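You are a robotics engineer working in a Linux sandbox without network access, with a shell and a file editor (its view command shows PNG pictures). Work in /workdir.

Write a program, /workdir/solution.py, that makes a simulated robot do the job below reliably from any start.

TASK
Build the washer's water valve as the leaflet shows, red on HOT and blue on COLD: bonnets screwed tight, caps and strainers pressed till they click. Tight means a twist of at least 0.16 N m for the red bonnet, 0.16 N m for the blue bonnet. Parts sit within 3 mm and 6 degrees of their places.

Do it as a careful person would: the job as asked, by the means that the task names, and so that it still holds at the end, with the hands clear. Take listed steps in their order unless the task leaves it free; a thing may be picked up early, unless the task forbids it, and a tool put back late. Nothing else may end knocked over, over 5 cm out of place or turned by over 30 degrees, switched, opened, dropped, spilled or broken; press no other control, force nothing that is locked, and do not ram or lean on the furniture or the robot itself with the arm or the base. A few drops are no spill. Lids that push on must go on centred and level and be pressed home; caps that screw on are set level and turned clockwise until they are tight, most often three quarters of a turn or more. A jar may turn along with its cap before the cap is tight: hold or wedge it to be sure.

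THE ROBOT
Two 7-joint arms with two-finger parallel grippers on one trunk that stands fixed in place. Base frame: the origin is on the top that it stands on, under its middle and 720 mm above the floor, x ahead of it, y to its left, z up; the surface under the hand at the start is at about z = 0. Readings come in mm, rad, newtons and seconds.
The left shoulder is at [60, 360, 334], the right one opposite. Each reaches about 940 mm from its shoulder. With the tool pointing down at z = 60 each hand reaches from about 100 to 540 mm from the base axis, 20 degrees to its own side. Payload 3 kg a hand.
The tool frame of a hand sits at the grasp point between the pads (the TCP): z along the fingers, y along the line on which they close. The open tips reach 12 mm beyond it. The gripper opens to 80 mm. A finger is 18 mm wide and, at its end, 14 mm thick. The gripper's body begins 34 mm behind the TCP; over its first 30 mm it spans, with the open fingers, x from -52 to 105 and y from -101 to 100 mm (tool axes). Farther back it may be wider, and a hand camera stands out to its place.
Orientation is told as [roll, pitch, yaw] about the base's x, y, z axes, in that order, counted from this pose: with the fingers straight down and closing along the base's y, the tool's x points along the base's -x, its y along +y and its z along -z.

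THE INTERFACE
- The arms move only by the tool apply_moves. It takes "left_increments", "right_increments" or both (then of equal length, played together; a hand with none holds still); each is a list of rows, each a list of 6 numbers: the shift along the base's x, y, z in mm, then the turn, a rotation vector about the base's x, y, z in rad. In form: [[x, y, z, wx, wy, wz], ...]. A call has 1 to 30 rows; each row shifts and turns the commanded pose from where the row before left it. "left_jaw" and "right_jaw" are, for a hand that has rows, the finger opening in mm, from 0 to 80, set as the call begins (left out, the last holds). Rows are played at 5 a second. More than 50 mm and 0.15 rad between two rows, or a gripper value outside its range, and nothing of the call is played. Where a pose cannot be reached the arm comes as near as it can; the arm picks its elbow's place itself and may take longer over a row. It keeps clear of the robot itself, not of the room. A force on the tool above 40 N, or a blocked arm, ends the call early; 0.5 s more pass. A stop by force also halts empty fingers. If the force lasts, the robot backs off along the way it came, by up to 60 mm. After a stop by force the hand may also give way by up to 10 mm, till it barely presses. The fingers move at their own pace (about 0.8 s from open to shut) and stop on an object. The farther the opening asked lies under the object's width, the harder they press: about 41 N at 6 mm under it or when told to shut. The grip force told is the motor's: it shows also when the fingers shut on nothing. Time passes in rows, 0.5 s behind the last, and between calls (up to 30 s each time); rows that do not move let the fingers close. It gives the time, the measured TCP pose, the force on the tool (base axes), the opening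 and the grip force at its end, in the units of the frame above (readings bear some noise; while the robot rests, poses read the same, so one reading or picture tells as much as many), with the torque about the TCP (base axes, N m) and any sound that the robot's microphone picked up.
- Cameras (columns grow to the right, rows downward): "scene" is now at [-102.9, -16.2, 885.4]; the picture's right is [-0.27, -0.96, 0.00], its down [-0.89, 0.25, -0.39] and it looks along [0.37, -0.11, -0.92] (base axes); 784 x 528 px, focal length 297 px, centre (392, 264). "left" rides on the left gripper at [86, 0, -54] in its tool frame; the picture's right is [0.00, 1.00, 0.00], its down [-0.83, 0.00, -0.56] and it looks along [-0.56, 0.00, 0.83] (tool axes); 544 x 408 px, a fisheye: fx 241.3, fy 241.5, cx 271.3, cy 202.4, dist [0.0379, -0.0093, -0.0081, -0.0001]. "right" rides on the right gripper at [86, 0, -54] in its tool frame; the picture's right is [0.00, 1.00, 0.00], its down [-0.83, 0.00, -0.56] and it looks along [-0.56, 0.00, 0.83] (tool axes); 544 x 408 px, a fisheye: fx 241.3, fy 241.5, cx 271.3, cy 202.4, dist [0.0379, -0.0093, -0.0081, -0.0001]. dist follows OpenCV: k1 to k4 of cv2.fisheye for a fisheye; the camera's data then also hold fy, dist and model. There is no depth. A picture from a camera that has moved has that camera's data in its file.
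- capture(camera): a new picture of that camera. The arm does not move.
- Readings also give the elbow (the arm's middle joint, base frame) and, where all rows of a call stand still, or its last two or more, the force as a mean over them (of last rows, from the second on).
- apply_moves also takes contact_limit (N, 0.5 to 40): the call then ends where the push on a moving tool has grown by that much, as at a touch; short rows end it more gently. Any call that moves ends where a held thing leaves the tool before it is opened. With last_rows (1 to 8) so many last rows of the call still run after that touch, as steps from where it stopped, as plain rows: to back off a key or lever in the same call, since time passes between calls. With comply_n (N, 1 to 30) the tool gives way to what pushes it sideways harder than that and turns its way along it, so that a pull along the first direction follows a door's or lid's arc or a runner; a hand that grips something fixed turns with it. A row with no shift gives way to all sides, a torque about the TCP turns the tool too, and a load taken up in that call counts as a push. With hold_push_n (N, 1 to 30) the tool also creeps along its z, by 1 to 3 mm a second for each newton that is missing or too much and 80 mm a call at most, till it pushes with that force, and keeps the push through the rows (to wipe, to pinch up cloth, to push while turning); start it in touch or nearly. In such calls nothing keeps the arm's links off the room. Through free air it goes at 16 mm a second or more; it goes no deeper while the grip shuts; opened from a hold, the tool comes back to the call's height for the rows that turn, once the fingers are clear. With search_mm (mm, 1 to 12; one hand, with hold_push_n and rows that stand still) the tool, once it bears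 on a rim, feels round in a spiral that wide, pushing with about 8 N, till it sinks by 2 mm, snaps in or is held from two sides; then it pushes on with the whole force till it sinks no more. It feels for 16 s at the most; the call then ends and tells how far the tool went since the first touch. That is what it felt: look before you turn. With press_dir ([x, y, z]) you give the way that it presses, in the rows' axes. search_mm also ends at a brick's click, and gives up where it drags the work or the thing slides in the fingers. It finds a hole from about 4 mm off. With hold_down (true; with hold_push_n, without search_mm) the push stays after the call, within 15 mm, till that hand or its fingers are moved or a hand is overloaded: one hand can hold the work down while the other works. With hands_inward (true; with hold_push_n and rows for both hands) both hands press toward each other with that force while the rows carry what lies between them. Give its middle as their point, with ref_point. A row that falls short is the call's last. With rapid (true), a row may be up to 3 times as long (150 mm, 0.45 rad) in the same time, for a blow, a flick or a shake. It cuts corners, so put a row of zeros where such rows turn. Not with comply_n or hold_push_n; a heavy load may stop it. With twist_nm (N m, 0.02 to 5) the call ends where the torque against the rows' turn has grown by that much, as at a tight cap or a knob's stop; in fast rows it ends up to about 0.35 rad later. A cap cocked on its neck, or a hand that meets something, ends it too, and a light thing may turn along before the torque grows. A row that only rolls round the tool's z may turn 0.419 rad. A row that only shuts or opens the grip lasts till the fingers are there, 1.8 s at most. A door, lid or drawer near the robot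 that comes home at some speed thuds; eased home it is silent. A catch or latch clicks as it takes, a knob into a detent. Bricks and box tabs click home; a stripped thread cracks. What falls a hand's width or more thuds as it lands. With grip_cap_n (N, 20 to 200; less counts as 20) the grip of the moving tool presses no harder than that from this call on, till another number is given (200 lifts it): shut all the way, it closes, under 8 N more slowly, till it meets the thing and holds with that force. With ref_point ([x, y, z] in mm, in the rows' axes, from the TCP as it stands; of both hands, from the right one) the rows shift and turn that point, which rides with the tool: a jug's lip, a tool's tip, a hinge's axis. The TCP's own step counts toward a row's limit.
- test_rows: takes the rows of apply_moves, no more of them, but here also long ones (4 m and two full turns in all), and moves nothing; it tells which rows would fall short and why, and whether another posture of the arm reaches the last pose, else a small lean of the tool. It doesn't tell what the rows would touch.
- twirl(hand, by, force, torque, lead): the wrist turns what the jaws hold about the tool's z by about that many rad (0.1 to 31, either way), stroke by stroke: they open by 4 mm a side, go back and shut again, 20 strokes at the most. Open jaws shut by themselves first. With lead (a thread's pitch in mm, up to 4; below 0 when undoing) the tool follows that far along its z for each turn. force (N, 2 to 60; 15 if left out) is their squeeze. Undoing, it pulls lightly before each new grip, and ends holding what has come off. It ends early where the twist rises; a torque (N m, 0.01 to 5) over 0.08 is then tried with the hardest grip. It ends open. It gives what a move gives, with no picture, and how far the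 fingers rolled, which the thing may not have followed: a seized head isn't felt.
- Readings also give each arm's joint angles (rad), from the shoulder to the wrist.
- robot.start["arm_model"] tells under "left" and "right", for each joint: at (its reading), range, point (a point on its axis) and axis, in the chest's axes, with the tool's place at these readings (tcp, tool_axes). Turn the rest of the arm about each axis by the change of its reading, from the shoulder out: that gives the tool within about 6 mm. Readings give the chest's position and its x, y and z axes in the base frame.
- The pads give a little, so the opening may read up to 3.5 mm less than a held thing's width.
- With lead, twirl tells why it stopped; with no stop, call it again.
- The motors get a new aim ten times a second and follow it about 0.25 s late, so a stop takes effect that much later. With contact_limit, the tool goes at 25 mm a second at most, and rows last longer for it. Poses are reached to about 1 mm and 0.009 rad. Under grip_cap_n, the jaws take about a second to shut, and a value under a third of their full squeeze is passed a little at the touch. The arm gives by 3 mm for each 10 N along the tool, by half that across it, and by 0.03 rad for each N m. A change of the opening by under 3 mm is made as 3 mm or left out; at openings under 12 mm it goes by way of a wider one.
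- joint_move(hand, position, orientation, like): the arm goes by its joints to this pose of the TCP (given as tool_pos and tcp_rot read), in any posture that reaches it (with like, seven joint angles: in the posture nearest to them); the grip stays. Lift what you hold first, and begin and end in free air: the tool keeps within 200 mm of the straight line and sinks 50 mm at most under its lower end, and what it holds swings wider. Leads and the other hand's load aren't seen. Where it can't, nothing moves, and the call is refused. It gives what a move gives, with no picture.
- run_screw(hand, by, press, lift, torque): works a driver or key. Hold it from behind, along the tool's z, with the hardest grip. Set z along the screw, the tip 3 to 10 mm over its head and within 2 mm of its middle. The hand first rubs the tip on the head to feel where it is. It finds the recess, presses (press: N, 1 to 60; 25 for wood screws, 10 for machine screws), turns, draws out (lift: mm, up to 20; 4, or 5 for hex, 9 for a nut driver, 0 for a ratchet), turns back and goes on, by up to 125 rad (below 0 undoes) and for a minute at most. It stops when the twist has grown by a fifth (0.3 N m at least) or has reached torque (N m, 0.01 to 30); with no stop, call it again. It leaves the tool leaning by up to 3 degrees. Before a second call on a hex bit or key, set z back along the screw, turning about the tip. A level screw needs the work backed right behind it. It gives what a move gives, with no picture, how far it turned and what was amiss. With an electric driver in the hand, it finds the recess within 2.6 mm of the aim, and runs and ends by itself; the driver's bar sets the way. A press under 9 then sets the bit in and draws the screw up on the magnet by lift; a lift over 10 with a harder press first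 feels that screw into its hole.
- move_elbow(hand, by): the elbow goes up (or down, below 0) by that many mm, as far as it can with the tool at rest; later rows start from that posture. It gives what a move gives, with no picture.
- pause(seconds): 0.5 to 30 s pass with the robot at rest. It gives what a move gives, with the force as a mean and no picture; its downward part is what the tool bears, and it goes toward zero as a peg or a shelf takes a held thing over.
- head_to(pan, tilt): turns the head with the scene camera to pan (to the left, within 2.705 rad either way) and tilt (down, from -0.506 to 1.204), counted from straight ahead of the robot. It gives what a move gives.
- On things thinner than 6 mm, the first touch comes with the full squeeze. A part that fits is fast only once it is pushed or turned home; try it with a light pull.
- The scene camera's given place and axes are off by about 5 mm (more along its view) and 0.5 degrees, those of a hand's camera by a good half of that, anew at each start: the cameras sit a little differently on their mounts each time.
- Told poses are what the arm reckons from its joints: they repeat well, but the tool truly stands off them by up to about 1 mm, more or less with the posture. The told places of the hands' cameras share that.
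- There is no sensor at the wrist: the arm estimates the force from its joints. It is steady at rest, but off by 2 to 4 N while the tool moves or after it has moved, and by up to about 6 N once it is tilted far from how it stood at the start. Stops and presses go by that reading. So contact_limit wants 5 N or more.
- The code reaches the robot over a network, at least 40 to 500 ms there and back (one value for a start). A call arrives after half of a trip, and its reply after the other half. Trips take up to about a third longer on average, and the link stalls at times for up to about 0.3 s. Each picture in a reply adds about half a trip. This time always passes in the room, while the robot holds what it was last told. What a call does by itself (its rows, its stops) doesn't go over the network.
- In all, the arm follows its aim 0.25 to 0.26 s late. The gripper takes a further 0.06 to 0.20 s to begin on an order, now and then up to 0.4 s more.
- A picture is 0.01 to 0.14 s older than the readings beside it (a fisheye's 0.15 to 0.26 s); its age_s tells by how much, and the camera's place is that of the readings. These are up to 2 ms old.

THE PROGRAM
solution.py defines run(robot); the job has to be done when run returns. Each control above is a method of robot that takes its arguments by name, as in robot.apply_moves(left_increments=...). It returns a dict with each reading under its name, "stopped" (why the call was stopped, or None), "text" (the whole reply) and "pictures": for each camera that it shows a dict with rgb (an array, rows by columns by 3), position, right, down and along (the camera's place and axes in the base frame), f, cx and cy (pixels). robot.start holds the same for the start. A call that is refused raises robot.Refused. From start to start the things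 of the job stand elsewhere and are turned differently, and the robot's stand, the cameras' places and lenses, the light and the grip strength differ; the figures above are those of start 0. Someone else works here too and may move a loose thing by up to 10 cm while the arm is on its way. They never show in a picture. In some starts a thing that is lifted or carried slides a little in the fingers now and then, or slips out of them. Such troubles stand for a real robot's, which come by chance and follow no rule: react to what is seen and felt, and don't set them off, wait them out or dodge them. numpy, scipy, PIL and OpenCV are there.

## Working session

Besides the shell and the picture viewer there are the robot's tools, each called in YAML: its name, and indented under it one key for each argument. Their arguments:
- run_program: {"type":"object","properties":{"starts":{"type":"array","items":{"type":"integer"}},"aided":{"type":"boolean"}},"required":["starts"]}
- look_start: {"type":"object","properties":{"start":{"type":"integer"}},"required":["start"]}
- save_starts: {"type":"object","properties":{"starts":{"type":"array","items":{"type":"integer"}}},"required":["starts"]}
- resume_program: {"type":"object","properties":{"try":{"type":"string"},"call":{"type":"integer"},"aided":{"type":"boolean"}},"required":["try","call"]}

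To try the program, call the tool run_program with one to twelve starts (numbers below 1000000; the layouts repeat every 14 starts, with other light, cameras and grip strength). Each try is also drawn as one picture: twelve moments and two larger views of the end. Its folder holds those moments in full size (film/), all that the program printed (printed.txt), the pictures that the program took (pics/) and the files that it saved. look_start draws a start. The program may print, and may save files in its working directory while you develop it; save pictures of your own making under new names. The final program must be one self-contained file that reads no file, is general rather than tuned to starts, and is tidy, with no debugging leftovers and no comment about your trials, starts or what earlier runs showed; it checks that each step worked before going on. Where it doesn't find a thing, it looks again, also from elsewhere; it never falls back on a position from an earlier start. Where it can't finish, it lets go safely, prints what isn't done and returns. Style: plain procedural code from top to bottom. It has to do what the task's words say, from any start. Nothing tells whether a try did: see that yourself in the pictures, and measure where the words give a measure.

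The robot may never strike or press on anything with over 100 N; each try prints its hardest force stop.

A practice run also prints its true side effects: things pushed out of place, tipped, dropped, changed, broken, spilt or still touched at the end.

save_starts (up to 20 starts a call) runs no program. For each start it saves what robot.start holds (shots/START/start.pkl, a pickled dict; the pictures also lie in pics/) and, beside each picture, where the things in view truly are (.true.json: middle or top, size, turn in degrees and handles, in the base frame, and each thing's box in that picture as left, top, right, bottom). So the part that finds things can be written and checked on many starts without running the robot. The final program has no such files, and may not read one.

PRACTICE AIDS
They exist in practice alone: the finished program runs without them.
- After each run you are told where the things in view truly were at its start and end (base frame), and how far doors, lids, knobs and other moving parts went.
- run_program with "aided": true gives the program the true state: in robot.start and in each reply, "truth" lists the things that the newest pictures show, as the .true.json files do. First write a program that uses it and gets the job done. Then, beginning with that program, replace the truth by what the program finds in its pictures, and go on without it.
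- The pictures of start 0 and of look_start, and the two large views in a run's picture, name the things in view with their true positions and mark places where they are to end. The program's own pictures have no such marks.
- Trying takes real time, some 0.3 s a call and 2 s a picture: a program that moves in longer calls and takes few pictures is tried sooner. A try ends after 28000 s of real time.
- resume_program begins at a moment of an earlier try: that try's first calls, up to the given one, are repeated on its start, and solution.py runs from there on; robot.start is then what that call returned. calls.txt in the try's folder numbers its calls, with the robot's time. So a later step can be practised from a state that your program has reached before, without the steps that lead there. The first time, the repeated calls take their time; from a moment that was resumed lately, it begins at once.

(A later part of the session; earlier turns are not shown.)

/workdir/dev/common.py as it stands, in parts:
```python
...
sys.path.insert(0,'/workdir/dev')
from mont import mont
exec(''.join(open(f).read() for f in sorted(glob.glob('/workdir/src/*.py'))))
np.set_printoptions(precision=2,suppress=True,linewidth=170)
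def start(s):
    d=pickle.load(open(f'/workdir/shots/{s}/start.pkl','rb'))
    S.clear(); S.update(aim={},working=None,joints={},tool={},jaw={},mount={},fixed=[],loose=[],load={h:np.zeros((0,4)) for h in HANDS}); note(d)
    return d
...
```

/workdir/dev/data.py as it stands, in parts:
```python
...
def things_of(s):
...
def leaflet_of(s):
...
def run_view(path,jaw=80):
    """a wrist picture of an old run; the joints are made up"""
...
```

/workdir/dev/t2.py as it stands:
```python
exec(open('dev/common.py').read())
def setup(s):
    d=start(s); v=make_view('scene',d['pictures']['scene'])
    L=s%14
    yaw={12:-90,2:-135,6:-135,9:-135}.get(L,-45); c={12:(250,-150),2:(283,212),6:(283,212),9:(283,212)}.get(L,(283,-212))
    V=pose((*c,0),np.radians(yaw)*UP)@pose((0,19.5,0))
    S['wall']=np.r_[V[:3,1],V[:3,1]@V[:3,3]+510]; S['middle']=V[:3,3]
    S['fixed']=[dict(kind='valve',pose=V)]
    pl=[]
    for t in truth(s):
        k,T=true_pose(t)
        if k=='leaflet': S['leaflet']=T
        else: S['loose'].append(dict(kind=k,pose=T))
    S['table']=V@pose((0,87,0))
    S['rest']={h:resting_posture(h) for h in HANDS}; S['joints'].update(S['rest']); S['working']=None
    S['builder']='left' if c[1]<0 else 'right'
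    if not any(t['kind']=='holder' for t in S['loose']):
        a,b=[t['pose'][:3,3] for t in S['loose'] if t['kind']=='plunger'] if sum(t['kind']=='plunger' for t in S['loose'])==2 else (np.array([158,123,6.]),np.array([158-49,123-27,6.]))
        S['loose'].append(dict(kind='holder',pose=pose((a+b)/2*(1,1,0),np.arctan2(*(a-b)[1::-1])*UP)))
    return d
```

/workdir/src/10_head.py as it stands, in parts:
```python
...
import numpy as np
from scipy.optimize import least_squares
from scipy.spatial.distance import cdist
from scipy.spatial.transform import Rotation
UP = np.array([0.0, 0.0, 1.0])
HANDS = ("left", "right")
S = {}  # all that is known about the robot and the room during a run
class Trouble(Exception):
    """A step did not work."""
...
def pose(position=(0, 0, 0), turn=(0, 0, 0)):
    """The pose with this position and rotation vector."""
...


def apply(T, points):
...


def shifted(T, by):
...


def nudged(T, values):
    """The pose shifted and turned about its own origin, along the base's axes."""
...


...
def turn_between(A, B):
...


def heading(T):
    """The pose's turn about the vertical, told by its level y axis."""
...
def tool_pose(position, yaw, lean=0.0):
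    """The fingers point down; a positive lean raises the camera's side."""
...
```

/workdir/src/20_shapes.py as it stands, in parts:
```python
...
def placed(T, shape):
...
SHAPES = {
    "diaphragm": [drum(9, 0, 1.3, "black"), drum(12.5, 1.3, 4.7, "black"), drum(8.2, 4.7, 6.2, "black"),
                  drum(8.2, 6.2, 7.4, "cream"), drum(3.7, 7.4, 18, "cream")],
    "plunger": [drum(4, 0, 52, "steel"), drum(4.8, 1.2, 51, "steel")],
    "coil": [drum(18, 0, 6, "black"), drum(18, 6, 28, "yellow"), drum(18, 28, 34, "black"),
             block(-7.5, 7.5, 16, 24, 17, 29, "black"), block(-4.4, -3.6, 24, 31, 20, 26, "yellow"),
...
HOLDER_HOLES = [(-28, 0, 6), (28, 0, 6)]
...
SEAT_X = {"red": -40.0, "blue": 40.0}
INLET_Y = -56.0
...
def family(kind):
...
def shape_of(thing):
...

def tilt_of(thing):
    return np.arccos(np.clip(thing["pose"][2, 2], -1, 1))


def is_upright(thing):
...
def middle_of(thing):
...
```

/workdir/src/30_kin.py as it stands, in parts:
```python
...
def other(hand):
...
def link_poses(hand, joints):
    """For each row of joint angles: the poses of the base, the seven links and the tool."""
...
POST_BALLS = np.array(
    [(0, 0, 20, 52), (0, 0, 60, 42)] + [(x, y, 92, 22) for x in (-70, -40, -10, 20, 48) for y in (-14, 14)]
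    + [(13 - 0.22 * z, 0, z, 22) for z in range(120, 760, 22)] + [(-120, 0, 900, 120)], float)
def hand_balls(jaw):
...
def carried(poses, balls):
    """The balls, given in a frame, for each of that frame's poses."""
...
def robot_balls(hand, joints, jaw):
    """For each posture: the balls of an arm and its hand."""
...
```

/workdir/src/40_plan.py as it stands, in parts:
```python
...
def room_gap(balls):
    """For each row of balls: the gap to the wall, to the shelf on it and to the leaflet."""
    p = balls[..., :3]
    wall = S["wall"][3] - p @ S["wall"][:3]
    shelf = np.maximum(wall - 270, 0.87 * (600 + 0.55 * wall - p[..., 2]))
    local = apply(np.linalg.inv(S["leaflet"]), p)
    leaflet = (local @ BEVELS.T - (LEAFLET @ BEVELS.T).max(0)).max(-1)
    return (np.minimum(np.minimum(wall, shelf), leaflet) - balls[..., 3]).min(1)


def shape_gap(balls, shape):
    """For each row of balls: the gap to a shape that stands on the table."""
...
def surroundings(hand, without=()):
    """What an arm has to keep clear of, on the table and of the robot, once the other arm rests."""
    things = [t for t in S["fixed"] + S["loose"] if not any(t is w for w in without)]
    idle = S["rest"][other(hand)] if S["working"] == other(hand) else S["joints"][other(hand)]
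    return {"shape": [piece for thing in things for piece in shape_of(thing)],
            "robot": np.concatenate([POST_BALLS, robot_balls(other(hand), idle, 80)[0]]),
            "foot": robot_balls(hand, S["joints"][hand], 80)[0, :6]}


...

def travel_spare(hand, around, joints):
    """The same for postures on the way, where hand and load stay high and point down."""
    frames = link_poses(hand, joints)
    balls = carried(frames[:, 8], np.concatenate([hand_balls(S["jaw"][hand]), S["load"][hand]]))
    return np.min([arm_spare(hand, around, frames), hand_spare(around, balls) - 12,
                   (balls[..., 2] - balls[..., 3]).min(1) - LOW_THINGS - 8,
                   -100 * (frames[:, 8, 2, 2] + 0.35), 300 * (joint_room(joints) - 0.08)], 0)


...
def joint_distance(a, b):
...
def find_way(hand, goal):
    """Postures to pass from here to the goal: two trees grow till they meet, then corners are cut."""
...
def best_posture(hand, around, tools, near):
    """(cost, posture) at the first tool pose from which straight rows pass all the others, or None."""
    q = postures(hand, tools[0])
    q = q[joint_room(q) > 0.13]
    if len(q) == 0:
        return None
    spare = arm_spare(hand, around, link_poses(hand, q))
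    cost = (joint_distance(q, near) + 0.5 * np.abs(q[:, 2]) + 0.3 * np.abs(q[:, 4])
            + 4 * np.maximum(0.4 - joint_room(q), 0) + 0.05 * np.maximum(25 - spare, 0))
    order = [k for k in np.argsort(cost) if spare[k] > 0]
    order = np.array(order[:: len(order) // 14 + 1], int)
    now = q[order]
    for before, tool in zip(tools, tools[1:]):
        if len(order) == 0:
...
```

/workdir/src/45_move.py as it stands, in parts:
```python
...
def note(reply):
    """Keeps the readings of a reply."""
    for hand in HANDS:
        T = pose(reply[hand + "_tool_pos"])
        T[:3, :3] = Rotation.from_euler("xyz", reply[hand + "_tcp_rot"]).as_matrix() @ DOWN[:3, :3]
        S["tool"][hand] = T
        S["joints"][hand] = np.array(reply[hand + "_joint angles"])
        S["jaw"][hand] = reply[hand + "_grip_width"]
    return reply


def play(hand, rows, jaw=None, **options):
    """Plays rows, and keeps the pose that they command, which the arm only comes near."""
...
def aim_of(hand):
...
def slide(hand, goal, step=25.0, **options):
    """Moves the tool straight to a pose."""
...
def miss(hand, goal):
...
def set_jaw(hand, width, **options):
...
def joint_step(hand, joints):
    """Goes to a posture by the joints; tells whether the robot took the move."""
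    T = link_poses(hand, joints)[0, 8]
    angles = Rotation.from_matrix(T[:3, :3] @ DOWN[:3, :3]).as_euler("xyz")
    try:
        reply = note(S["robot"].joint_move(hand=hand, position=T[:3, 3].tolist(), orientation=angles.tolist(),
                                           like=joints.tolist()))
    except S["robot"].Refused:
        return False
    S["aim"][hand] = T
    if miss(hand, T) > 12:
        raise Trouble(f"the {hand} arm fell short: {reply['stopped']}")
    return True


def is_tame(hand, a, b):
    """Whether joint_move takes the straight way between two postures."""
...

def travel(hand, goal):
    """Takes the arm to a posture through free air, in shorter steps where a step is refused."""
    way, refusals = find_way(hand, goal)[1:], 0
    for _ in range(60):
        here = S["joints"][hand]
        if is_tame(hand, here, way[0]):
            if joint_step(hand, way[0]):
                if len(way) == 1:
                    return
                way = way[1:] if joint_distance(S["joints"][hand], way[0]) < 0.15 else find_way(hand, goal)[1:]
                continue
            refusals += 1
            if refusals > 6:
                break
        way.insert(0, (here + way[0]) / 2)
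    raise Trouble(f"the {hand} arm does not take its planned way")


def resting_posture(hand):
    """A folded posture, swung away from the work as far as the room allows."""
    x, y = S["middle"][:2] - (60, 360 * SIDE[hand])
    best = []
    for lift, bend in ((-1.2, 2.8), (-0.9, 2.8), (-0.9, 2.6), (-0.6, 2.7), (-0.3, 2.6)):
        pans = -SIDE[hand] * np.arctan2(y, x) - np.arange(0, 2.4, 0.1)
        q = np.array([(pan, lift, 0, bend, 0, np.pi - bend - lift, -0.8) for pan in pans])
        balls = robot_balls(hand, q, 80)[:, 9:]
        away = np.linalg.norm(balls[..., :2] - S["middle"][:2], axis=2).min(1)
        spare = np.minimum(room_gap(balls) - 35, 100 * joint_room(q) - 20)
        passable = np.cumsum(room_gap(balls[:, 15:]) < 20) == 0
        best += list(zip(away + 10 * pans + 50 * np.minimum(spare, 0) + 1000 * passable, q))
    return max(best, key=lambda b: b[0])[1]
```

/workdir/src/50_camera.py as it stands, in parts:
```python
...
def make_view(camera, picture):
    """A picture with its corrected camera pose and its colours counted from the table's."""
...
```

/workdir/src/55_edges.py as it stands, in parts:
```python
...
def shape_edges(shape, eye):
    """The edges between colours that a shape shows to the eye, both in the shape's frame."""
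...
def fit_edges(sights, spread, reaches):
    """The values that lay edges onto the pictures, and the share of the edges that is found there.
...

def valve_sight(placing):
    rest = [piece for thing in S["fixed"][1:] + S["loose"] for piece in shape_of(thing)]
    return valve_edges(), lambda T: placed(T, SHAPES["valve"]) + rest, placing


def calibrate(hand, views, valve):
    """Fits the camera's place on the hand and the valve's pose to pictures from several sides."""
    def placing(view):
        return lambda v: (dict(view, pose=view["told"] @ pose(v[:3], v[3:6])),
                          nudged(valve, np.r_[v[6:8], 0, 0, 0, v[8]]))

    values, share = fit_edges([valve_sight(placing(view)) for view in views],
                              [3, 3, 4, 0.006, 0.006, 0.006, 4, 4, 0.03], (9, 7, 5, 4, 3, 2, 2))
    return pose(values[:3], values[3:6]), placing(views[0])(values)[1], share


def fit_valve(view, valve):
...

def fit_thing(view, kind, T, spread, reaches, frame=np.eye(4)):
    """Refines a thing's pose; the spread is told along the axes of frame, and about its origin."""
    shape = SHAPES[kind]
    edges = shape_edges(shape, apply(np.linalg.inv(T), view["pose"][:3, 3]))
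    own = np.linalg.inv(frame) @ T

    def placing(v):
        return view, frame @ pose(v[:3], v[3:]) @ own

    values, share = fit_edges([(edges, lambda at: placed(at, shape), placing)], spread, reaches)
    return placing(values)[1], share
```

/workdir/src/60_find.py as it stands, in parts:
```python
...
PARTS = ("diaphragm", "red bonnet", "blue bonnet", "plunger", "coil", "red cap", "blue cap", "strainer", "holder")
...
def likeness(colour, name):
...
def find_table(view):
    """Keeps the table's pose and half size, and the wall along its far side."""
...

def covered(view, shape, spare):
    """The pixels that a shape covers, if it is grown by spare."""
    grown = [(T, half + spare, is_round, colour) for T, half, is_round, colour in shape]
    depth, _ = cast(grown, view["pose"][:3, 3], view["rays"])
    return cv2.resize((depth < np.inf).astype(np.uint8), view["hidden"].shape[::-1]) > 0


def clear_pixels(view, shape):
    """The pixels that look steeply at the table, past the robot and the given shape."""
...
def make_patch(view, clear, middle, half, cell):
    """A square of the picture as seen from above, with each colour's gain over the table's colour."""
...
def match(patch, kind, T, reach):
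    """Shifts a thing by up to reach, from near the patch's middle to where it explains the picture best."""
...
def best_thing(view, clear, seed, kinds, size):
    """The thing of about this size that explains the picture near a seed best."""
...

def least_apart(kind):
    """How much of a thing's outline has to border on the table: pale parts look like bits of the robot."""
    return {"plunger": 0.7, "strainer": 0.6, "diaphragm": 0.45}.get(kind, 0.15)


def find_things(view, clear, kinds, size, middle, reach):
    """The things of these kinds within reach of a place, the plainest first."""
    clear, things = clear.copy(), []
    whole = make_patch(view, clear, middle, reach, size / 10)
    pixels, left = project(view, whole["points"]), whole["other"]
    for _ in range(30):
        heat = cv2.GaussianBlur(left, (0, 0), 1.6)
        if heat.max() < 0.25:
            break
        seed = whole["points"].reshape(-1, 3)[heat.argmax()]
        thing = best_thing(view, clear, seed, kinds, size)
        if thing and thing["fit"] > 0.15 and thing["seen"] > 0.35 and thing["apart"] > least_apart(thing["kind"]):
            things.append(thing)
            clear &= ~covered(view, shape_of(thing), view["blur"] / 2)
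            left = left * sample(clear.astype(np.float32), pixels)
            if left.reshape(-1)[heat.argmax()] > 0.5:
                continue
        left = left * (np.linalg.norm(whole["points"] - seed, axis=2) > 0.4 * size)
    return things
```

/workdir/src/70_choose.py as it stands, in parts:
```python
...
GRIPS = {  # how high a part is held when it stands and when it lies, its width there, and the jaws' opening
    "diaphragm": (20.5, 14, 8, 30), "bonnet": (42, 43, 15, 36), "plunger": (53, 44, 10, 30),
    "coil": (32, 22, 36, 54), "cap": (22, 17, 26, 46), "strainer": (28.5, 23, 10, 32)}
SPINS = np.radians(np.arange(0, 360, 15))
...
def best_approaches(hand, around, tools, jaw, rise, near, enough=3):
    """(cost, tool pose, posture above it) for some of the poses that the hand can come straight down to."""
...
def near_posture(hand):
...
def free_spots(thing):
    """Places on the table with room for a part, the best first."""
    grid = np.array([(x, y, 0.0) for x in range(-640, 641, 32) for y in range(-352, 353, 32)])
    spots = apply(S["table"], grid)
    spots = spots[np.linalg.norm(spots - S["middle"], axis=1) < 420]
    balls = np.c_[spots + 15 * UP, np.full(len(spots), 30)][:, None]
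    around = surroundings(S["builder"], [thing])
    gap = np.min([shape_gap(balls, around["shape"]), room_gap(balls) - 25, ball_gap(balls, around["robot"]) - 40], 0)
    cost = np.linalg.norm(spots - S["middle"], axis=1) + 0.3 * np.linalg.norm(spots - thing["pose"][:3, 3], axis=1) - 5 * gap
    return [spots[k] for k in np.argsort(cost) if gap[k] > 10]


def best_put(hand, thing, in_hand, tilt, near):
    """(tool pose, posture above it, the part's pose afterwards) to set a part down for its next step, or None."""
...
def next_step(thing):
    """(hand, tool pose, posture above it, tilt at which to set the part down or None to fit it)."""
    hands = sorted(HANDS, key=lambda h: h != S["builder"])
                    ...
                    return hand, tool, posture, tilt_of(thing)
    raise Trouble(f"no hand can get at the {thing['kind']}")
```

```bash
cd /workdir && python3 - <<'E'
def sub(p,a,b):
    s=open(p).read(); assert a in s,(p,a); open(p,'w').write(s.replace(a,b))
sub('src/10_head.py','from scipy.optimize import least_squares\n','')
sub('dev/common.py',"from mont import mont","from mont import mont\nfrom scipy.optimize import least_squares")
sub('dev/common.py',"load={h:np.zeros((0,4)) for h in HANDS}","held=None")
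sub('src/40_plan.py','''    return {"shape": [piece for thing in things for piece in shape_of(thing)],
            "robot": np.concatenate([POST_BALLS, robot_balls(other(hand), idle, 80)[0]]),
''','''    other_arm = robot_balls(other(hand), idle, 80)[0]
    other_arm[6:, 3] += 16  # joint_move wants a wide berth between the arms
    return {"shape": shapes_of(things), "robot": np.concatenate([POST_BALLS, other_arm]),
''')
sub('src/40_plan.py','''def travel_spare(hand, around, joints):''','''def load_balls(hand):
    """Balls round what the hand holds, in the tool's frame."""
    pieces = shape_of(S["held"]) if S["held"] and S["working"] == hand else []
    return np.array([np.r_[T[:3, 3] + end * T[:3, 2] * max(half[2] - half[0], 0), half[0]]
                     for T, half, _, _ in pieces for end in (-1, 1)]).reshape(-1, 4)


def travel_spare(hand, around, joints):''')
sub('src/40_plan.py','S["load"][hand]]','load_balls(hand)]')
sub('src/20_shapes.py','''def tilt_of(thing):''','''def shapes_of(things):
    return [piece for thing in things for piece in shape_of(thing)]


def tilt_of(thing):''')
sub('src/40_plan.py','''np.linalg.inv(S["leaflet"])''','''np.linalg.inv(S["leaflet"]["pose"])''')
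s=open('src/45_move.py').read()
a=s.index('def travel('); b=s.index('def resting_posture')
s=s[:a]+'''def travel(hand, goal):
    """Takes the arm to a posture through free air; a refused step is cut short, and at last made by rows."""
    way = find_way(hand, goal)[1:]
    for _ in range(60):
        here, T = S["joints"][hand], link_poses(hand, way[0])[0, 8]
        if not (is_tame(hand, here, way[0]) and joint_step(hand, way[0])):
            if joint_distance(here, way[0]) > 0.2:
                way.insert(0, (here + way[0]) / 2)
                continue
            slide(hand, T)
        check_hold(hand)
        if miss(hand, T) > 12:
            break
        if len(way) == 1:
            S["ceiling"] = T[2, 3]
            return
        way = way[1:] if joint_distance(S["joints"][hand], way[0]) < 0.15 else find_way(hand, goal)[1:]
    raise Trouble(f"the {hand} arm does not take its planned way")


def rise(hand):
    """Lifts the hand straight back to the height that it came down from."""
    lack = S["ceiling"] - S["tool"][hand][2, 3]
    if lack > 3:
        slide(hand, shifted(aim_of(hand), lack * UP), step=15)


def check_hold(hand):
    if S["held"] and S["jaw"][hand] < 3:
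        raise Trouble(f"the {S['held']['kind']} slipped out of the fingers")


'''+s[b:]
s=s.replace('''        reply = note(S["robot"].joint_move(hand=hand, position=T[:3, 3].tolist(), orientation=angles.tolist(),
                                           like=joints.tolist()))''','''        note(S["robot"].joint_move(hand=hand, position=T[:3, 3].tolist(), orientation=angles.tolist(),
                                   like=joints.tolist()))''')
s=s.replace('''    if miss(hand, T) > 12:
        raise Trouble(f"the {hand} arm fell short: {reply['stopped']}")
    return True''','''    return True''')
s=s.replace('''        S["jaw"][hand] = reply[hand + "_grip_width"]
''','''        S["jaw"][hand] = reply[hand + "_grip_width"]
    S["clicked"] = S["clicked"] or any(sound in str(reply.get("heard")) for sound in ("snap", "click"))
''')
open('src/45_move.py','w').write(s)
sub('dev/common.py',"held=None","held=None,clicked=False")
sub('src/55_edges.py','''    rest = [piece for thing in S["fixed"][1:] + S["loose"] for piece in shape_of(thing)]
''','''    rest = shapes_of(S["fixed"][1:] + S["loose"]) + held_shape()
''')
s=open('src/55_edges.py').read()
a=s.index('def fit_thing(')
s=s[:a]+'''def fit_thing(view, thing, spread, reaches, frame, others=()):
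    """Refines a thing's pose; the spread is told along the axes of frame, and about its origin."""
    shape = SHAPES[thing["kind"]]
    edges = shape_edges(shape, apply(np.linalg.inv(thing["pose"]), view["pose"][:3, 3]))
    own, hiding = np.linalg.inv(frame) @ thing["pose"], shapes_of(others)

    def placing(v):
        return view, frame @ pose(v[:3], v[3:]) @ own

    values, share = fit_edges([(edges, lambda T: placed(T, shape) + hiding, placing)], spread, reaches)
    return placing(values)[1], share


'''
s=s.replace('''def valve_sight(placing):''','''def held_shape():
    return placed(S["tool"][S["working"]], shape_of(S["held"])) if S["held"] else []


def valve_sight(placing):''')
open('src/55_edges.py','w').write(s)
sub('src/70_choose.py','''    grid = np.array([(x, y, 0.0) for x in range(-640, 641, 32) for y in range(-352, 353, 32)])
    spots = apply(S["table"], grid)
    spots = spots[np.linalg.norm(spots - S["middle"], axis=1) < 420]
''','''    spots = table_grid(32, 65)
    spots = spots[np.linalg.norm(spots - S["middle"], axis=1) < 420]
''')
sub('src/60_find.py','''def covered(view''','''def table_grid(step, inset):
    x, y = (np.linspace(-half, half, int(2 * half / step) + 1) for half in S["table_half"] - inset)
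    return apply(S["table"], np.dstack(np.meshgrid(x, y, [0.0])).reshape(-1, 3))


def covered(view''')
sub('src/60_find.py','''            things.append(thing)
            clear &= ~covered(view, shape_of(thing), view["blur"] / 2)
''','''            group = [thing] + (plungers_in(view, clear, thing) if thing["kind"] == "holder" else [])
            things += group
            clear &= ~covered(view, shapes_of(group), view["blur"] / 2)
''')
sub('src/60_find.py','''def least_apart(''','''def plungers_in(view, clear, holder):
    found = []
    for hole in HOLDER_HOLES:
        T = holder["pose"] @ pose(hole)
        found.append(match(make_patch(view, clear, T[:3, 3], 70, 1.5), "plunger", T, 6))
    return [plunger for plunger in found if plunger["fit"] > 0.12 and plunger["seen"] > 0.5]


def least_apart(''')
sub('src/60_find.py','''            if left.reshape(-1)[heat.argmax()] > 0.5:
                continue
''','''            if np.linalg.norm(middle_of(thing)[:2] - seed[:2]) > 0.4 * size:
                continue
''')
E
cat > src/65_world.py <<'E'
# ---------------------------------------------------------------- keeping track of the things

def look(camera):
    note(S["robot"].pause(seconds=0.5))
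    return make_view(camera, S["robot"].capture(camera=camera)["pictures"][camera])


def apart(a, b):
    return np.linalg.norm((middle_of(a) - middle_of(b))[:2])


def is_gone(view, clear, thing):
    """Whether the picture shows bare table, or the bare holder, where a thing was."""
    place = covered(view, shape_of(thing), 0.4 * thing["error"])
    bare = likeness(view["colour"][place], "table") > 0.3
    if thing["kind"] == "plunger":
        bare |= likeness(view["colour"][place], "wood") > 0.3
    return place.any() and clear[place].mean() > 0.9 and bare.mean() > 0.75


def update_things(view, middle, reach):
    """Brings the list of loose things in line with a picture, within reach of a place."""
    leaflet = [(T, half + 7, is_round, colour) for T, half, is_round, colour in shape_of(S["leaflet"])]
    clear = clear_pixels(view, shapes_of(S["fixed"]) + leaflet + held_shape())
    kinds = [kind for kind in PARTS if sum(t["kind"] == kind for t in S["fixed"]) < (1 if " " in kind else 2)]

    def error(thing):
        return 0.012 * np.linalg.norm(middle_of(thing) - view["pose"][:3, 3])

    def same(a, b):
        stacked = [t["kind"] for t in (a, b)].count("holder") == 1
        return not stacked and apart(a, b) < 14 + a["error"] + b["error"]

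    new = [dict(thing, error=error(thing)) for thing in find_things(view, clear, kinds, 42, middle, reach)]
    sharper = [old for old in S["loose"] if old["error"] < 0.5 * error(old)]
    new = [thing for thing in new if not any(same(thing, old) for old in sharper)]
    kept = [old for old in S["loose"] if not any(same(old, thing) for thing in new) and not is_gone(view, clear, old)]
    S["loose"] = kept + new


def look_around(hand, reach=170):
    view = look(hand)
    update_things(view, S["tool"][hand][:3, 3] + 40 * S["tool"][hand][:3, 2], reach)
    return view


def park():
    if S["working"]:
        travel(S["working"], S["rest"][S["working"]])
    S["working"] = None


def work_with(hand):
    if S["working"] != hand:
        park()
    S["working"] = hand


def go_above(hand, tools):
    """Takes the open hand to the handiest of some poses; tells whether it reaches one."""
    found = best_approaches(hand, surroundings(hand), tools, 80, 1, near_posture(hand), 1)
    if found:
        work_with(hand)
        travel(hand, found[0][2])
    return bool(found)


def find_stage(view):
    """Finds the table, the leaflet and the valve in a scene picture; tells whether all are there."""
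    find_table(view)
    known = []
    for kind, size in (("leaflet", 330), ("valve", 120)):
        found = find_things(view, clear_pixels(view, shapes_of(known)), [kind], size, S["table"][:3, 3], 750)
        found = [thing for thing in found if thing["fit"] > 0.5]
        if not found:
            return False
        known.append(max(found, key=lambda thing: thing["gain"]))
    leaflet, valve = known
    leaflet["pose"], _ = fit_thing(view, leaflet, [8, 8, 0.1, 1e-3, 1e-3, 0.04], (4, 3, 2), leaflet["pose"])
    S.update(leaflet=leaflet, fixed=[valve], middle=valve["pose"][:3, 3])
    return True


def calibrate_hand(hand):
    """Looks at the valve from several sides to learn the camera's true place; gives the pictures and the valve."""
    valve, views = S["fixed"][0]["pose"], []
    for turn in (0, 0.8):
        for yaw in turn + np.arange(4) * np.pi / 2:
            tools = [valve @ pose((0, -25, 0)) @ tool_pose((0, 0, 125), yaw, lean) @ pose((-25, 0, 0))
                     for lean in (0, 0.25, -0.25, 0.4)]
            if go_above(hand, tools):
                views.append(look(hand))
        if len(views) < 2:
            continue
        seen = [best_thing(view, clear_pixels(view, shape_of(S["leaflet"])), valve[:3, 3], ["valve"], 90) for view in views]
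        offsets = [np.r_[t["pose"][:3, 3] - valve[:3, 3], turn_between(valve, t["pose"])] for t in seen if t]
        mount, fitted, share = calibrate(views, nudged(valve, np.median(offsets or [np.zeros(6)], 0)))
        if share > 0.6:
            S["mount"][hand] = mount
            return [dict(view, pose=view["told"] @ mount) for view in views], fitted
    raise Trouble(f"the {hand} camera does not make out the valve")


def survey():
    """Finds all things, parks the arms and calibrates the cameras on the valve."""
    first = make_view("scene", S["robot"].start["pictures"]["scene"])
    for pan in (0, 0.4, -0.4, None):
        if find_stage(first):
            break
        if pan is None:
            raise Trouble("the valve or the leaflet is not to be seen")
        note(S["robot"].head_to(pan=pan, tilt=1.15))
        first = look("scene")
    S["builder"] = "left" if S["middle"][1] < 0 else "right"
    S["rest"] = {hand: resting_posture(hand) for hand in HANDS}
    for hand in HANDS:
        slide(hand, shifted(S["tool"][hand], max(355 - S["tool"][hand][2, 3], 0) * UP), jaw=80)
    for hand in (other(S["builder"]), S["builder"]):
        travel(hand, S["rest"][hand])
    second = look("scene")
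    find_stage(second)
    views, _ = calibrate_hand(other(S["builder"]))
    more, valve = calibrate_hand(S["builder"])
    shift = valve[:3, 3] - S["middle"]
    S["mount"]["scene"] = np.linalg.inv(second["told"]) @ shifted(second["told"], shift)
    S["fixed"][0]["pose"], S["middle"] = valve, valve[:3, 3]
    S["leaflet"]["pose"], S["table"] = shifted(S["leaflet"]["pose"], shift), shifted(S["table"], shift)
    for view in (first, second):
        update_things(dict(view, pose=shifted(view["pose"], shift)), S["table"][:3, 3], 750)
    for view in views + more:
        update_things(view, S["middle"], 330)


def known(kind):
    """The loose things of a kind, the surest and nearest first."""
    things = [thing for thing in S["loose"] if thing["kind"] == kind]
    return sorted(things, key=lambda t: np.linalg.norm(middle_of(t) - S["middle"]) + 10 * t["error"] - 500 * t["fit"])


def search(kind):
    """Looks for a part with the scene camera, then with the hands' cameras all over the table."""
    park()
    update_things(look("scene"), S["table"][:3, 3], 750)
    for spot in sorted(table_grid(190, 110), key=lambda spot: np.linalg.norm(spot - S["middle"])):
        if known(kind):
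            return
        for hand in sorted(HANDS, key=lambda hand: hand != S["working"]):
            if go_above(hand, [tool_pose(spot + 170 * UP, yaw) for yaw in SPINS[::2]]):
                look_around(hand, 260)
                break
    if not known(kind):
        raise Trouble(f"no {kind} is to be found")


E
cat > src/80_handle.py <<'E'
# ---------------------------------------------------------------- taking parts and setting them down

def opening(kind):
    return GRIPS[family(kind)][3]


def others_than(thing):
    return [t for t in S["fixed"] + S["loose"] if t is not thing]


def forget(thing):
    S["loose"] = [t for t in S["loose"] if t is not thing]


def has_room(hand, around, tool, jaw):
    """Whether the hand can still come straight down to a pose, now that the things around it are seen afresh."""
    balls = carried(np.array([shifted(tool, z * UP) for z in (0, 20, 40)]), hand_balls(jaw))
    return shape_gap(balls, around["shape"]).min() > 0.5


def lower(hand, tool, beyond):
    """Goes gently down till the hand touches something, or is that far under a pose; gives the height left."""
    way = S["tool"][hand][2, 3] - tool[2, 3] + beyond
    if way > 0.5:
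        slide(hand, shifted(aim_of(hand), -way * UP), step=2.5, contact_limit=6)
    return S["tool"][hand][2, 3] - tool[2, 3]


def pick(hand, thing, tool, posture):
    """Looks at a part from above and grips it; tells False if things no longer stand as planned."""
    kind = thing["kind"]
    work_with(hand)
    travel(hand, posture)
    view = look_around(hand)
    now = min(known(kind), key=lambda t: apart(t, thing), default=None)
    if now is thing and not thing.get("on valve"):
        forget(thing)
        return False
    if now is None or apart(now, thing) > 14 or abs(tilt_of(now) - tilt_of(thing)) > 0.2:
        return False
    is_round = is_upright(now) and kind != "coil"
    spread = [2, 2, 2 if thing.get("on valve") else 0.2, 1e-3, 1e-3, 1e-3 if is_round else 0.08]
    now["pose"], _ = fit_thing(view, now, spread, (4, 3, 2, 2), pose(middle_of(now)), others_than(now))
    if is_round:
        now["pose"] = pose(now["pose"][:3, 3], heading(thing["pose"]) * UP)
    if np.linalg.norm(turn_between(thing["pose"], now["pose"])) > 0.3:
        return False
    in_hand = np.linalg.inv(tool) @ thing["pose"]
    tool = now["pose"] @ np.linalg.inv(in_hand)
    if not has_room(hand, surroundings(hand, [now]), tool, opening(kind)):
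        return False
    slide(hand, shifted(tool, 45 * UP), jaw=opening(kind))
    slide(hand, tool, contact_limit=8)
    if miss(hand, tool) > 3:
        raise Trouble(f"the fingers met something on the way to the {kind}")
    set_jaw(hand, 0)
    if S["jaw"][hand] < 3:
        raise Trouble(f"the fingers shut beside the {kind}")
    forget(now)
    S["held"] = {"kind": kind, "pose": in_hand}
    rise(hand)
    check_hold(hand)
    return True


def measure_hold(hand, view):
    """Brings the held part's pose in the hand up to date."""
    tool, held = S["tool"][hand], S["held"]
    thing = {"kind": held["kind"], "pose": tool @ held["pose"]}
    twist = 0.05 if held["kind"] == "coil" else 1e-3
    T, share = fit_thing(view, thing, [0.5, 0.6, 1.5, 0.005, 0.02, twist], (4, 3, 2, 2), tool)
    held["pose"] = np.linalg.inv(tool) @ T


def let_go(hand):
    """Opens the fingers, and lifts them clear."""
    set_jaw(hand, opening(S["held"]["kind"]))
    S["held"] = None
    rise(hand)
    set_jaw(hand, 80)


def put(hand, tilt):
    """Sets the held part down on a free place of the table, at this tilt."""
    held, kind = S["held"], S["held"]["kind"]
    for _ in range(4):
        thing = {"kind": kind, "pose": S["tool"][hand] @ held["pose"]}
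        plan = best_put(hand, thing, held["pose"], tilt, S["joints"][hand])
        if plan is None:
            break
        tool, posture, settled = plan
        place = tool @ held["pose"]
        travel(hand, posture)
        measure_hold(hand, look_around(hand))
        check_hold(hand)
        tool = place @ np.linalg.inv(held["pose"])
        around = surroundings(hand)
        if has_room(hand, around, tool, opening(kind)) and shape_gap(carried(tool[None], load_balls(hand)), around["shape"]) > 5:
            slide(hand, shifted(tool, 12 * UP))
            lower(hand, tool, 5)
            check_hold(hand)
            let_go(hand)
            S["loose"].append({"kind": kind, "pose": settled, "error": 12.0, "fit": 1.0})
            look_around(hand)
            return
    raise Trouble(f"no place to set the {kind} down")


def fetch(kind):
    """Brings a part upright into the builder's hand, by way of the table and the other hand where needed."""
    for _ in range(14):
        if not known(kind):
            search(kind)
        thing, (hand, tool, posture, tilt) = first_step(kind)
        if pick(hand, thing, tool, posture):
            if tilt is None:
                return
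            put(hand, tilt)
    raise Trouble(f"the {kind} does not come to hand")


def first_step(kind):
    for thing in known(kind):
        step = next_step(thing)
        if step:
            return thing, step
    S["loose"] = [thing for thing in S["loose"] if thing["kind"] != kind]
    raise Trouble(f"no hand can get at the {kind}")


E
cat > src/85_fit.py <<'E'
# ---------------------------------------------------------------- fitting parts to the valve

SITES = {  # a part's place along y and its height when home; how far above that it hovers, meets the valve, comes to rest
    "diaphragm": (0, 43, 33, 7, 0), "bonnet": (0, 42, 42, 13, 7), "plunger": (0, 61, 57, 41, 0),
    "coil": (0, 58, 72, 56, 0), "cap": (0, 93, 39, 21, 1.5), "strainer": (INLET_Y, 28, 47, 13, 1.5)}


def site_of(kind, colour):
    """A part's pose when it is home, in the valve's frame."""
    y, z = SITES[family(kind)][:2]
    return pose((SEAT_X[colour], y, z))


def bring_above(hand, kind, colour, attempt):
    """Carries the held part over its site and looks at both; gives the tool's pose for the part being home."""
    held, valve, site = S["held"], S["fixed"][0]["pose"], site_of(kind, colour)
    spins = [0] if kind == "coil" else SPINS
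    tools = [valve @ site @ pose(turn=spin * UP) @ np.linalg.inv(held["pose"]) for spin in spins]
    found = best_approaches(hand, surroundings(hand), tools, opening(kind), SITES[family(kind)][2], S["joints"][hand], 3 + 2 * attempt)
    if not found:
        put(hand, 0.0)
        raise Trouble(f"the hand has no room to fit the {kind} as it holds it")
    _, tool, posture = found[attempt % len(found)]
    place = np.linalg.inv(valve) @ tool @ held["pose"]
    travel(hand, posture)
    view = look(hand)
    check_hold(hand)
    measure_hold(hand, view)
    valve, _ = fit_valve(view, valve)
    return valve @ place @ np.linalg.inv(held["pose"])


def insert(hand, kind, tool):
    """Lowers the held part till it rests in its site, feeling round where it meets a rim."""
    _, _, _, entry, rest = SITES[family(kind)]
    slide(hand, shifted(tool, (entry + 4) * UP))
    for _ in range(3):
        if lower(hand, tool, 3) < rest + 2.5:
            return check_hold(hand)
        check_hold(hand)
        play(hand, np.zeros((5, 6)), hold_push_n=8, search_mm=4, press_dir=[0, 0, -1])
    raise Trouble(f"the {kind} does not go in")


def press(hand, kind):
    for force in (12, 18, 24, 30):
        if not S["clicked"]:
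            play(hand, np.zeros((8, 6)), hold_push_n=force, press_dir=[0, 0, -1])
    if not S["clicked"]:
        raise Trouble(f"the {kind} does not click")


def screw(hand, kind):
    """Turns the bonnet till the twist shows it tight; one that binds early is taken off again."""
    turned = 0.0
    for _ in range(4):
        reply = note(S["robot"].twirl(hand=hand, by=12, force=30, torque=TIGHT, lead=PITCH))
        turned += reply["fingers rolled"]
        if reply["stopped"]:
            break
    if turned > 12 and "twist" in str(reply["stopped"]):
        return
    note(S["robot"].twirl(hand=hand, by=-min(turned + 3, 30), force=40, lead=-PITCH))
    set_jaw(hand, 0)
    raise Trouble(f"the {kind} does not screw down")


TIGHT = 0.22  # N m, with a margin over the 0.16 asked for
PITCH = 2.0


def fit_part(kind, colour, attempt):
    hand = S["builder"]
    tool = bring_above(hand, kind, colour, attempt)
    S["clicked"] = False
    insert(hand, kind, tool)
    if family(kind) == "bonnet":
        screw(hand, kind)
    if family(kind) in ("cap", "strainer"):
        press(hand, kind)
    let_go(hand)
    thing = {"kind": kind, "pose": S["fixed"][0]["pose"] @ site_of(kind, colour)}
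    check_site(hand, thing)
    S["fixed"].append(thing)


def check_site(hand, thing):
    view = look(hand)
    T, share = fit_thing(view, thing, [0.4, 0.4, 3, 0.01, 0.01, 0.08 if thing["kind"] == "coil" else 1e-3], (6, 4, 3, 2, 2), thing["pose"], S["fixed"])
    return T, share


def recover():
    """Lifts the hand clear after a mishap and, if it is empty, opens it and looks around."""
    hand = S["working"]
    if hand is None:
        return
    if S["jaw"][hand] < 3:
        S["held"] = None
    rise(hand)
    if S["jaw"][hand] < 3:
        S["held"] = None
    if S["held"] is None:
        set_jaw(hand, 80)
        look_around(hand, 300)
    elif hand != S["builder"] or abs(S["held"]["pose"][2, 2]) < 0.95:
        put(hand, tilt_of({"pose": S["tool"][hand] @ S["held"]["pose"]}))


def install(kind, colour):
    for attempt in range(7):
        try:
            if attempt:
                recover()
            if S["held"] is None:
                fetch(kind)
            fit_part(kind, colour, attempt)
            return
        except Trouble as trouble:
            print(f"{trouble}; trying again")
    raise Trouble(f"the {kind} could not be fitted")


E
cat > src/90_run.py <<'E'
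# ---------------------------------------------------------------- the job

def run(robot):
    S.clear()
    S.update(robot=robot, joints={}, tool={}, aim={}, jaw={}, mount={}, fixed=[], loose=[], held=None, working=None,
             clicked=False, ceiling=0.0)
    note(robot.start)
    steps = [(f"{colour} {part}" if part in ("bonnet", "cap") else part, colour)
             for part in ("diaphragm", "bonnet", "plunger", "coil", "cap", "strainer") for colour in SEAT_X]
    try:
        survey()
        while steps:
            install(*steps[0])
            steps.pop(0)
        park()
        print("The valve is built.")
    except (Trouble, robot.Refused) as trouble:
        print(f"Stopped: {trouble}.")
        print("Not done:", ", ".join(f"{family(kind)} on the {colour} side" for kind, colour in steps))
E
python3 - <<'E'
def sub(p,a,b):
    s=open(p).read(); assert a in s,(p,a); open(p,'w').write(s.replace(a,b))
sub('/workdir/src/55_edges.py','def calibrate(hand, views, valve)','def calibrate(views, valve)')
sub('/workdir/src/70_choose.py','''    raise Trouble(f"no hand can get at the {thing['kind']}")''','''    return None''')
sub('/workdir/src/70_choose.py','''"""(hand, tool pose, posture above it, tilt at which to set the part down or None to fit it)."""''','''"""(hand, tool pose, posture above it, tilt at which to set the part down or None to fit it), or None."""''')
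sub('/workdir/dev/t2.py',"S['leaflet']=T","S['leaflet']=dict(kind='leaflet',pose=T)")
sub('/workdir/dev/t2.py',"S['table']=V@pose((0,87,0))","S['table']=V@pose((0,87,0)); S['table_half']=np.array([700,423.])")
E
cat > dev/t11.py <<'E'
exec(open('dev/t9.py').read().split("if __name__")[0])
for run in sys.argv[1:]:
    s=int(run.split('start')[1]); d=start(s)
    first=make_view('scene',d['pictures']['scene']); print(run,find_stage(first),(S['leaflet']['pose']-leaflet_of(s))[:2,3],np.degrees(turn_between(leaflet_of(s),S['leaflet']['pose'])[2]))
    P=[p for p in sorted(glob.glob(f'runs/{run}/pics/*t.png')) if '000_' not in p][:4]
    views=[run_view(p) for p in P]; valve=S['fixed'][0]['pose']; hand=views[0]['camera']
    t0=time.time()
    seen = [best_thing(view, clear_pixels(view, shape_of(S["leaflet"])), valve[:3, 3], ["valve"], 90) for view in views]
    offsets = [np.r_[t["pose"][:3, 3] - valve[:3, 3], turn_between(valve, t["pose"])] for t in seen if t]
    print(np.array(offsets)[:,[0,1,5]].ravel(),[round(t['fit'],2) for t in seen])
    mount, fitted, share = calibrate(views, nudged(valve, np.median(offsets or [np.zeros(6)], 0)))
    print(mount[:3,3],fitted[:3,3],np.degrees(heading(fitted)),share,time.time()-t0)
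    shift=fitted[:3,3]-S['middle']; S['fixed'][0]['pose']=fitted; S['leaflet']['pose']=shifted(S['leaflet']['pose'],shift); S['table']=shifted(S['table'],shift)
    print('leaflet',(S['leaflet']['pose']-leaflet_of(s))[:2,3])
    def show(tag):
        tr=things_of(s); out=[]
        for t in S['loose']:
            c=min([x for x in tr if (x['kind']=='holder')==(t['kind']=='holder')] or tr,key=lambda x:apart(x,t))
            out.append(f"{t['kind'][:6]}{'' if c['kind']==t['kind'] else '!'+c['kind']}:{apart(c,t):.0f}/{t['error']:.0f}/{t['fit']:.1f}")
        print(tag,len(out),' '.join(sorted(out)))
    update_things(dict(first,pose=shifted(first['pose'],shift)),S['table'][:3,3],750); show('scene')
    for v in views:
        t0=time.time(); update_things(dict(v,pose=v['told']@mount),S['middle'],330); show(f'{time.time()-t0:.1f}')
E
python3 dev/t11.py 010_start0 010_start3 > /tmp/o1 2>&1 & python3 dev/t11.py 010_start9 010_start12 > /tmp/o2 2>&1; wait; cat /tmp/o1 /tmp/o2
```

```text
010_start0 True [1.48 3.68] -0.2105628065342212
[ 0.    0.    0.    0.    0.    0.   -3.46  0.   -0.   -3.46 -3.46  0.  ] [np.float32(0.78), np.float32(0.83), np.float32(0.8), np.float32(0.69)]
[-1.36 -0.47 -2.5 ] [ 294.95 -199.23    0.  ] -45.02294079522934 0.8702239789196311 1.9116637706756592
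leaflet [0.22 2.16]
scene 13 blue b:1/12/0.8 blue c:2/12/0.8 coil:2/11/0.6 coil:5/13/0.5 diaphr:2/12/0.8 diaphr:3/14/0.7 holder:4/13/0.7 plunge:2/13/0.2 plunge:5/13/0.2 red bo:3/13/0.7 red ca:2/11/0.9 strain:2/12/0.9 strain:4/14/0.8
4.7 13 blue b:2/3/0.8 blue c:2/3/0.7 coil:1/4/0.6 coil:2/11/0.6 diaphr:2/12/0.8 diaphr:3/14/0.7 holder:1/4/0.8 plunge:2/13/0.2 plunge:7/3/0.5 red bo:3/13/0.7 red ca:2/11/0.9 strain:1/3/0.9 strain:4/14/0.8
2.3 13 blue b:17/4/0.9 blue c:0/2/0.9 coil:1/4/0.6 coil:2/11/0.6 diaphr:2/12/0.8 diaphr:3/14/0.7 holder:1/3/0.9 plunge:7/3/0.4 plunge:7/3/0.5 red bo:3/13/0.7 red ca:2/11/0.9 strain:1/3/0.9 strain:4/14/0.8
3.3 13 blue b:8/3/0.8 blue c:3/3/0.9 coil:1/4/0.6 coil:2/11/0.6 diaphr:1/4/0.8 diaphr:3/14/0.7 holder:1/3/0.9 plunge:7/3/0.4 plunge:7/3/0.5 red bo:3/13/0.7 red ca:2/11/0.9 strain:1/2/0.9 strain:4/14/0.8
4.6 13 blue b:8/3/0.8 blue c:1/3/0.8 coil:1/4/0.6 coil:2/11/0.6 diaphr:1/4/0.8 diaphr:3/14/0.7 holder:2/3/0.8 plunge:6/3/0.2 plunge:6/3/0.5 red bo:6/4/0.8 red ca:2/11/0.9 strain:1/2/0.9 strain:4/14/0.8
010_start3 True [-0.87 15.83] 1.1502734797781256
[  0.   -13.85   0.     0.   -17.31   0.     3.46 -17.31  -0.     3.46 -13.85   0.  ] [np.float32(0.78), np.float32(0.8), np.float32(0.75), np.float32(0.68)]
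[0.26 3.07 1.11] [ 295.31 -200.24    0.  ] -44.87096826055478 0.8580814717477004 1.8951811790466309
leaflet [ 1.11 -0.59]
scene 10 blue b:5/11/0.7 coil:1/14/0.6 coil:6/11/0.6 diaphr:3/12/0.8 diaphr:4/12/0.8 holder:3/13/0.8 red bo:3/14/0.5 red ca:6/11/0.9 strain:5/13/0.9 strain:7/11/0.9
3.1 10 blue b:5/11/0.7 coil:1/14/0.6 coil:6/11/0.6 diaphr:1/3/0.8 diaphr:3/12/0.8 holder:3/13/0.8 red bo:3/14/0.5 red ca:6/11/0.9 strain:2/3/0.8 strain:3/3/0.8
2.3 12 blue b:5/11/0.7 coil:1/14/0.6 coil:1/4/0.7 diaphr:2/3/0.9 diaphr:3/12/0.8 holder:13/4/0.8 plunge:15/4/0.4 plunge:7/3/0.2 red bo:3/14/0.5 red ca:2/3/0.8 strain:2/3/0.8 strain:3/3/0.8
2.3 11 blue b:4/4/0.7 coil:1/14/0.6 coil:1/4/0.6 diaphr:1/4/0.8 diaphr:2/3/0.9 plunge:15/4/0.4 plunge:7/3/0.2 red bo:3/14/0.5 red ca:1/3/0.7 strain:2/3/0.8 strain:3/3/0.8
5.4 11 blue b:6/4/0.6 coil:1/14/0.6 coil:1/4/0.6 diaphr:1/3/0.8 diaphr:1/4/0.8 plunge:15/4/0.4 plunge:7/3/0.2 red bo:3/14/0.5 red ca:1/3/0.8 strain:2/3/0.8 strain:3/3/0.8
010_start9 True [-2.06  7.91] -0.7393755097716737
[ 6.92  0.    0.   -3.46  3.46  0.   -3.46 -6.92  0.    3.46 -6.92  0.  ] [np.float32(0.79), np.float32(0.82), np.float32(0.77), np.float32(0.63)]
[-1.06  4.07  4.2 ] [295.05 199.56   0.  ] -134.84393293417463 0.8850952068286277 1.9166920185089111
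leaflet [-0.59  5.18]
scene 11 blue b:2/13/0.7 blue c:2/12/0.9 coil:1/13/0.4 coil:2/12/0.6 diaphr:1/11/0.7 holder!plunger:25/11/0.9 red bo:2/12/0.8 red ca:6/13/0.7 strain!diaphragm:5/14/0.5 strain:2/12/0.9 strain:4/13/0.9
5.7 11 blue b:2/13/0.7 blue c:1/3/0.9 coil:1/13/0.4 coil:1/2/0.6 diaphr:1/11/0.7 holder!plunger:25/11/0.9 red bo:2/3/0.5 red ca:6/13/0.7 strain!diaphragm:5/14/0.5 strain:2/12/0.9 strain:4/13/0.9
4.9 13 blue b:6/4/0.6 blue c:2/3/0.9 coil:1/2/0.6 coil:1/3/0.6 diaphr:1/11/0.7 holder!plunger:26/4/0.9 plunge:6/3/0.4 plunge:8/4/0.1 red bo:2/3/0.5 red ca:2/3/0.8 strain!diaphragm:5/14/0.5 strain:2/12/0.9 strain:4/13/0.9
4.3 13 blue b:16/4/0.3 blue c:0/3/0.9 coil:0/2/0.6 coil:1/3/0.6 diaphr:1/11/0.7 holder!plunger:26/4/0.9 plunge:6/3/0.4 plunge:8/4/0.1 red bo:3/3/0.6 red ca:0/3/0.7 strain!diaphragm:5/14/0.5 strain:2/12/0.9 strain:4/13/0.9
2.6 13 blue b:16/4/0.3 blue c:0/3/0.9 coil:0/3/0.6 coil:1/3/0.6 diaphr:1/11/0.7 holder!plunger:26/4/0.9 plunge:6/3/0.4 plunge:8/4/0.1 red bo:3/3/0.6 red ca:1/3/0.7 strain!diaphragm:5/14/0.5 strain:2/12/0.9 strain:2/4/0.7
010_start12 True [ 2.49 13.5 ] 0.3401969526192306
[ -3.46  -6.92   0.    -6.92 -10.38   0.     0.   -17.31   0.     3.46 -10.38   0.  ] [np.float32(0.78), np.float32(0.81), np.float32(0.68), np.float32(0.66)]
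[1.54 4.23 2.84] [ 268.71 -150.05    0.  ] -89.7118185697004 0.8574244415243101 1.8843543529510498
leaflet [0.88 2.81]
scene 10 blue b:2/11/0.8 blue c:2/11/1.0 coil:4/11/0.5 coil:5/13/0.5 diaphr:2/12/0.7 holder:6/12/0.8 red ca:4/12/0.9 strain!diaphragm:7/13/0.6 strain:1/11/1.0 strain:3/12/0.9
2.1 10 blue b:2/11/0.8 blue c:3/3/0.9 coil:5/13/0.5 diaphr:2/12/0.7 holder:6/4/0.7 plunge:11/3/0.4 red ca:2/3/0.9 strain!diaphragm:7/13/0.6 strain:1/3/0.8 strain:3/12/0.9
4.2 12 blue b:2/11/0.8 blue c:3/3/0.9 coil:1/3/0.6 coil:5/13/0.5 diaphr:1/4/0.8 holder:3/3/0.8 plunge:4/3/0.4 plunge:7/3/0.5 red ca:3/3/0.9 strain!diaphragm:7/13/0.6 strain:1/3/0.8 strain:3/12/0.9
3.0 12 blue b:2/11/0.8 blue c:2/2/1.0 coil:2/3/0.6 coil:5/13/0.5 diaphr:1/4/0.8 holder:3/3/0.8 plunge:4/3/0.4 plunge:7/3/0.5 red ca:2/2/0.9 strain!diaphragm:7/13/0.6 strain:1/3/0.8 strain:3/12/0.9
3.0 12 blue c:2/3/0.9 coil:1/3/0.6 coil:5/13/0.5 diaphr:1/4/0.8 holder:2/3/0.6 plunge:4/3/0.5 plunge:6/3/0.3 red ca:2/2/0.9 strain!blue bonnet:18/4/0.4 strain!diaphragm:7/13/0.6 strain:1/3/0.7 strain:3/12/0.9
```

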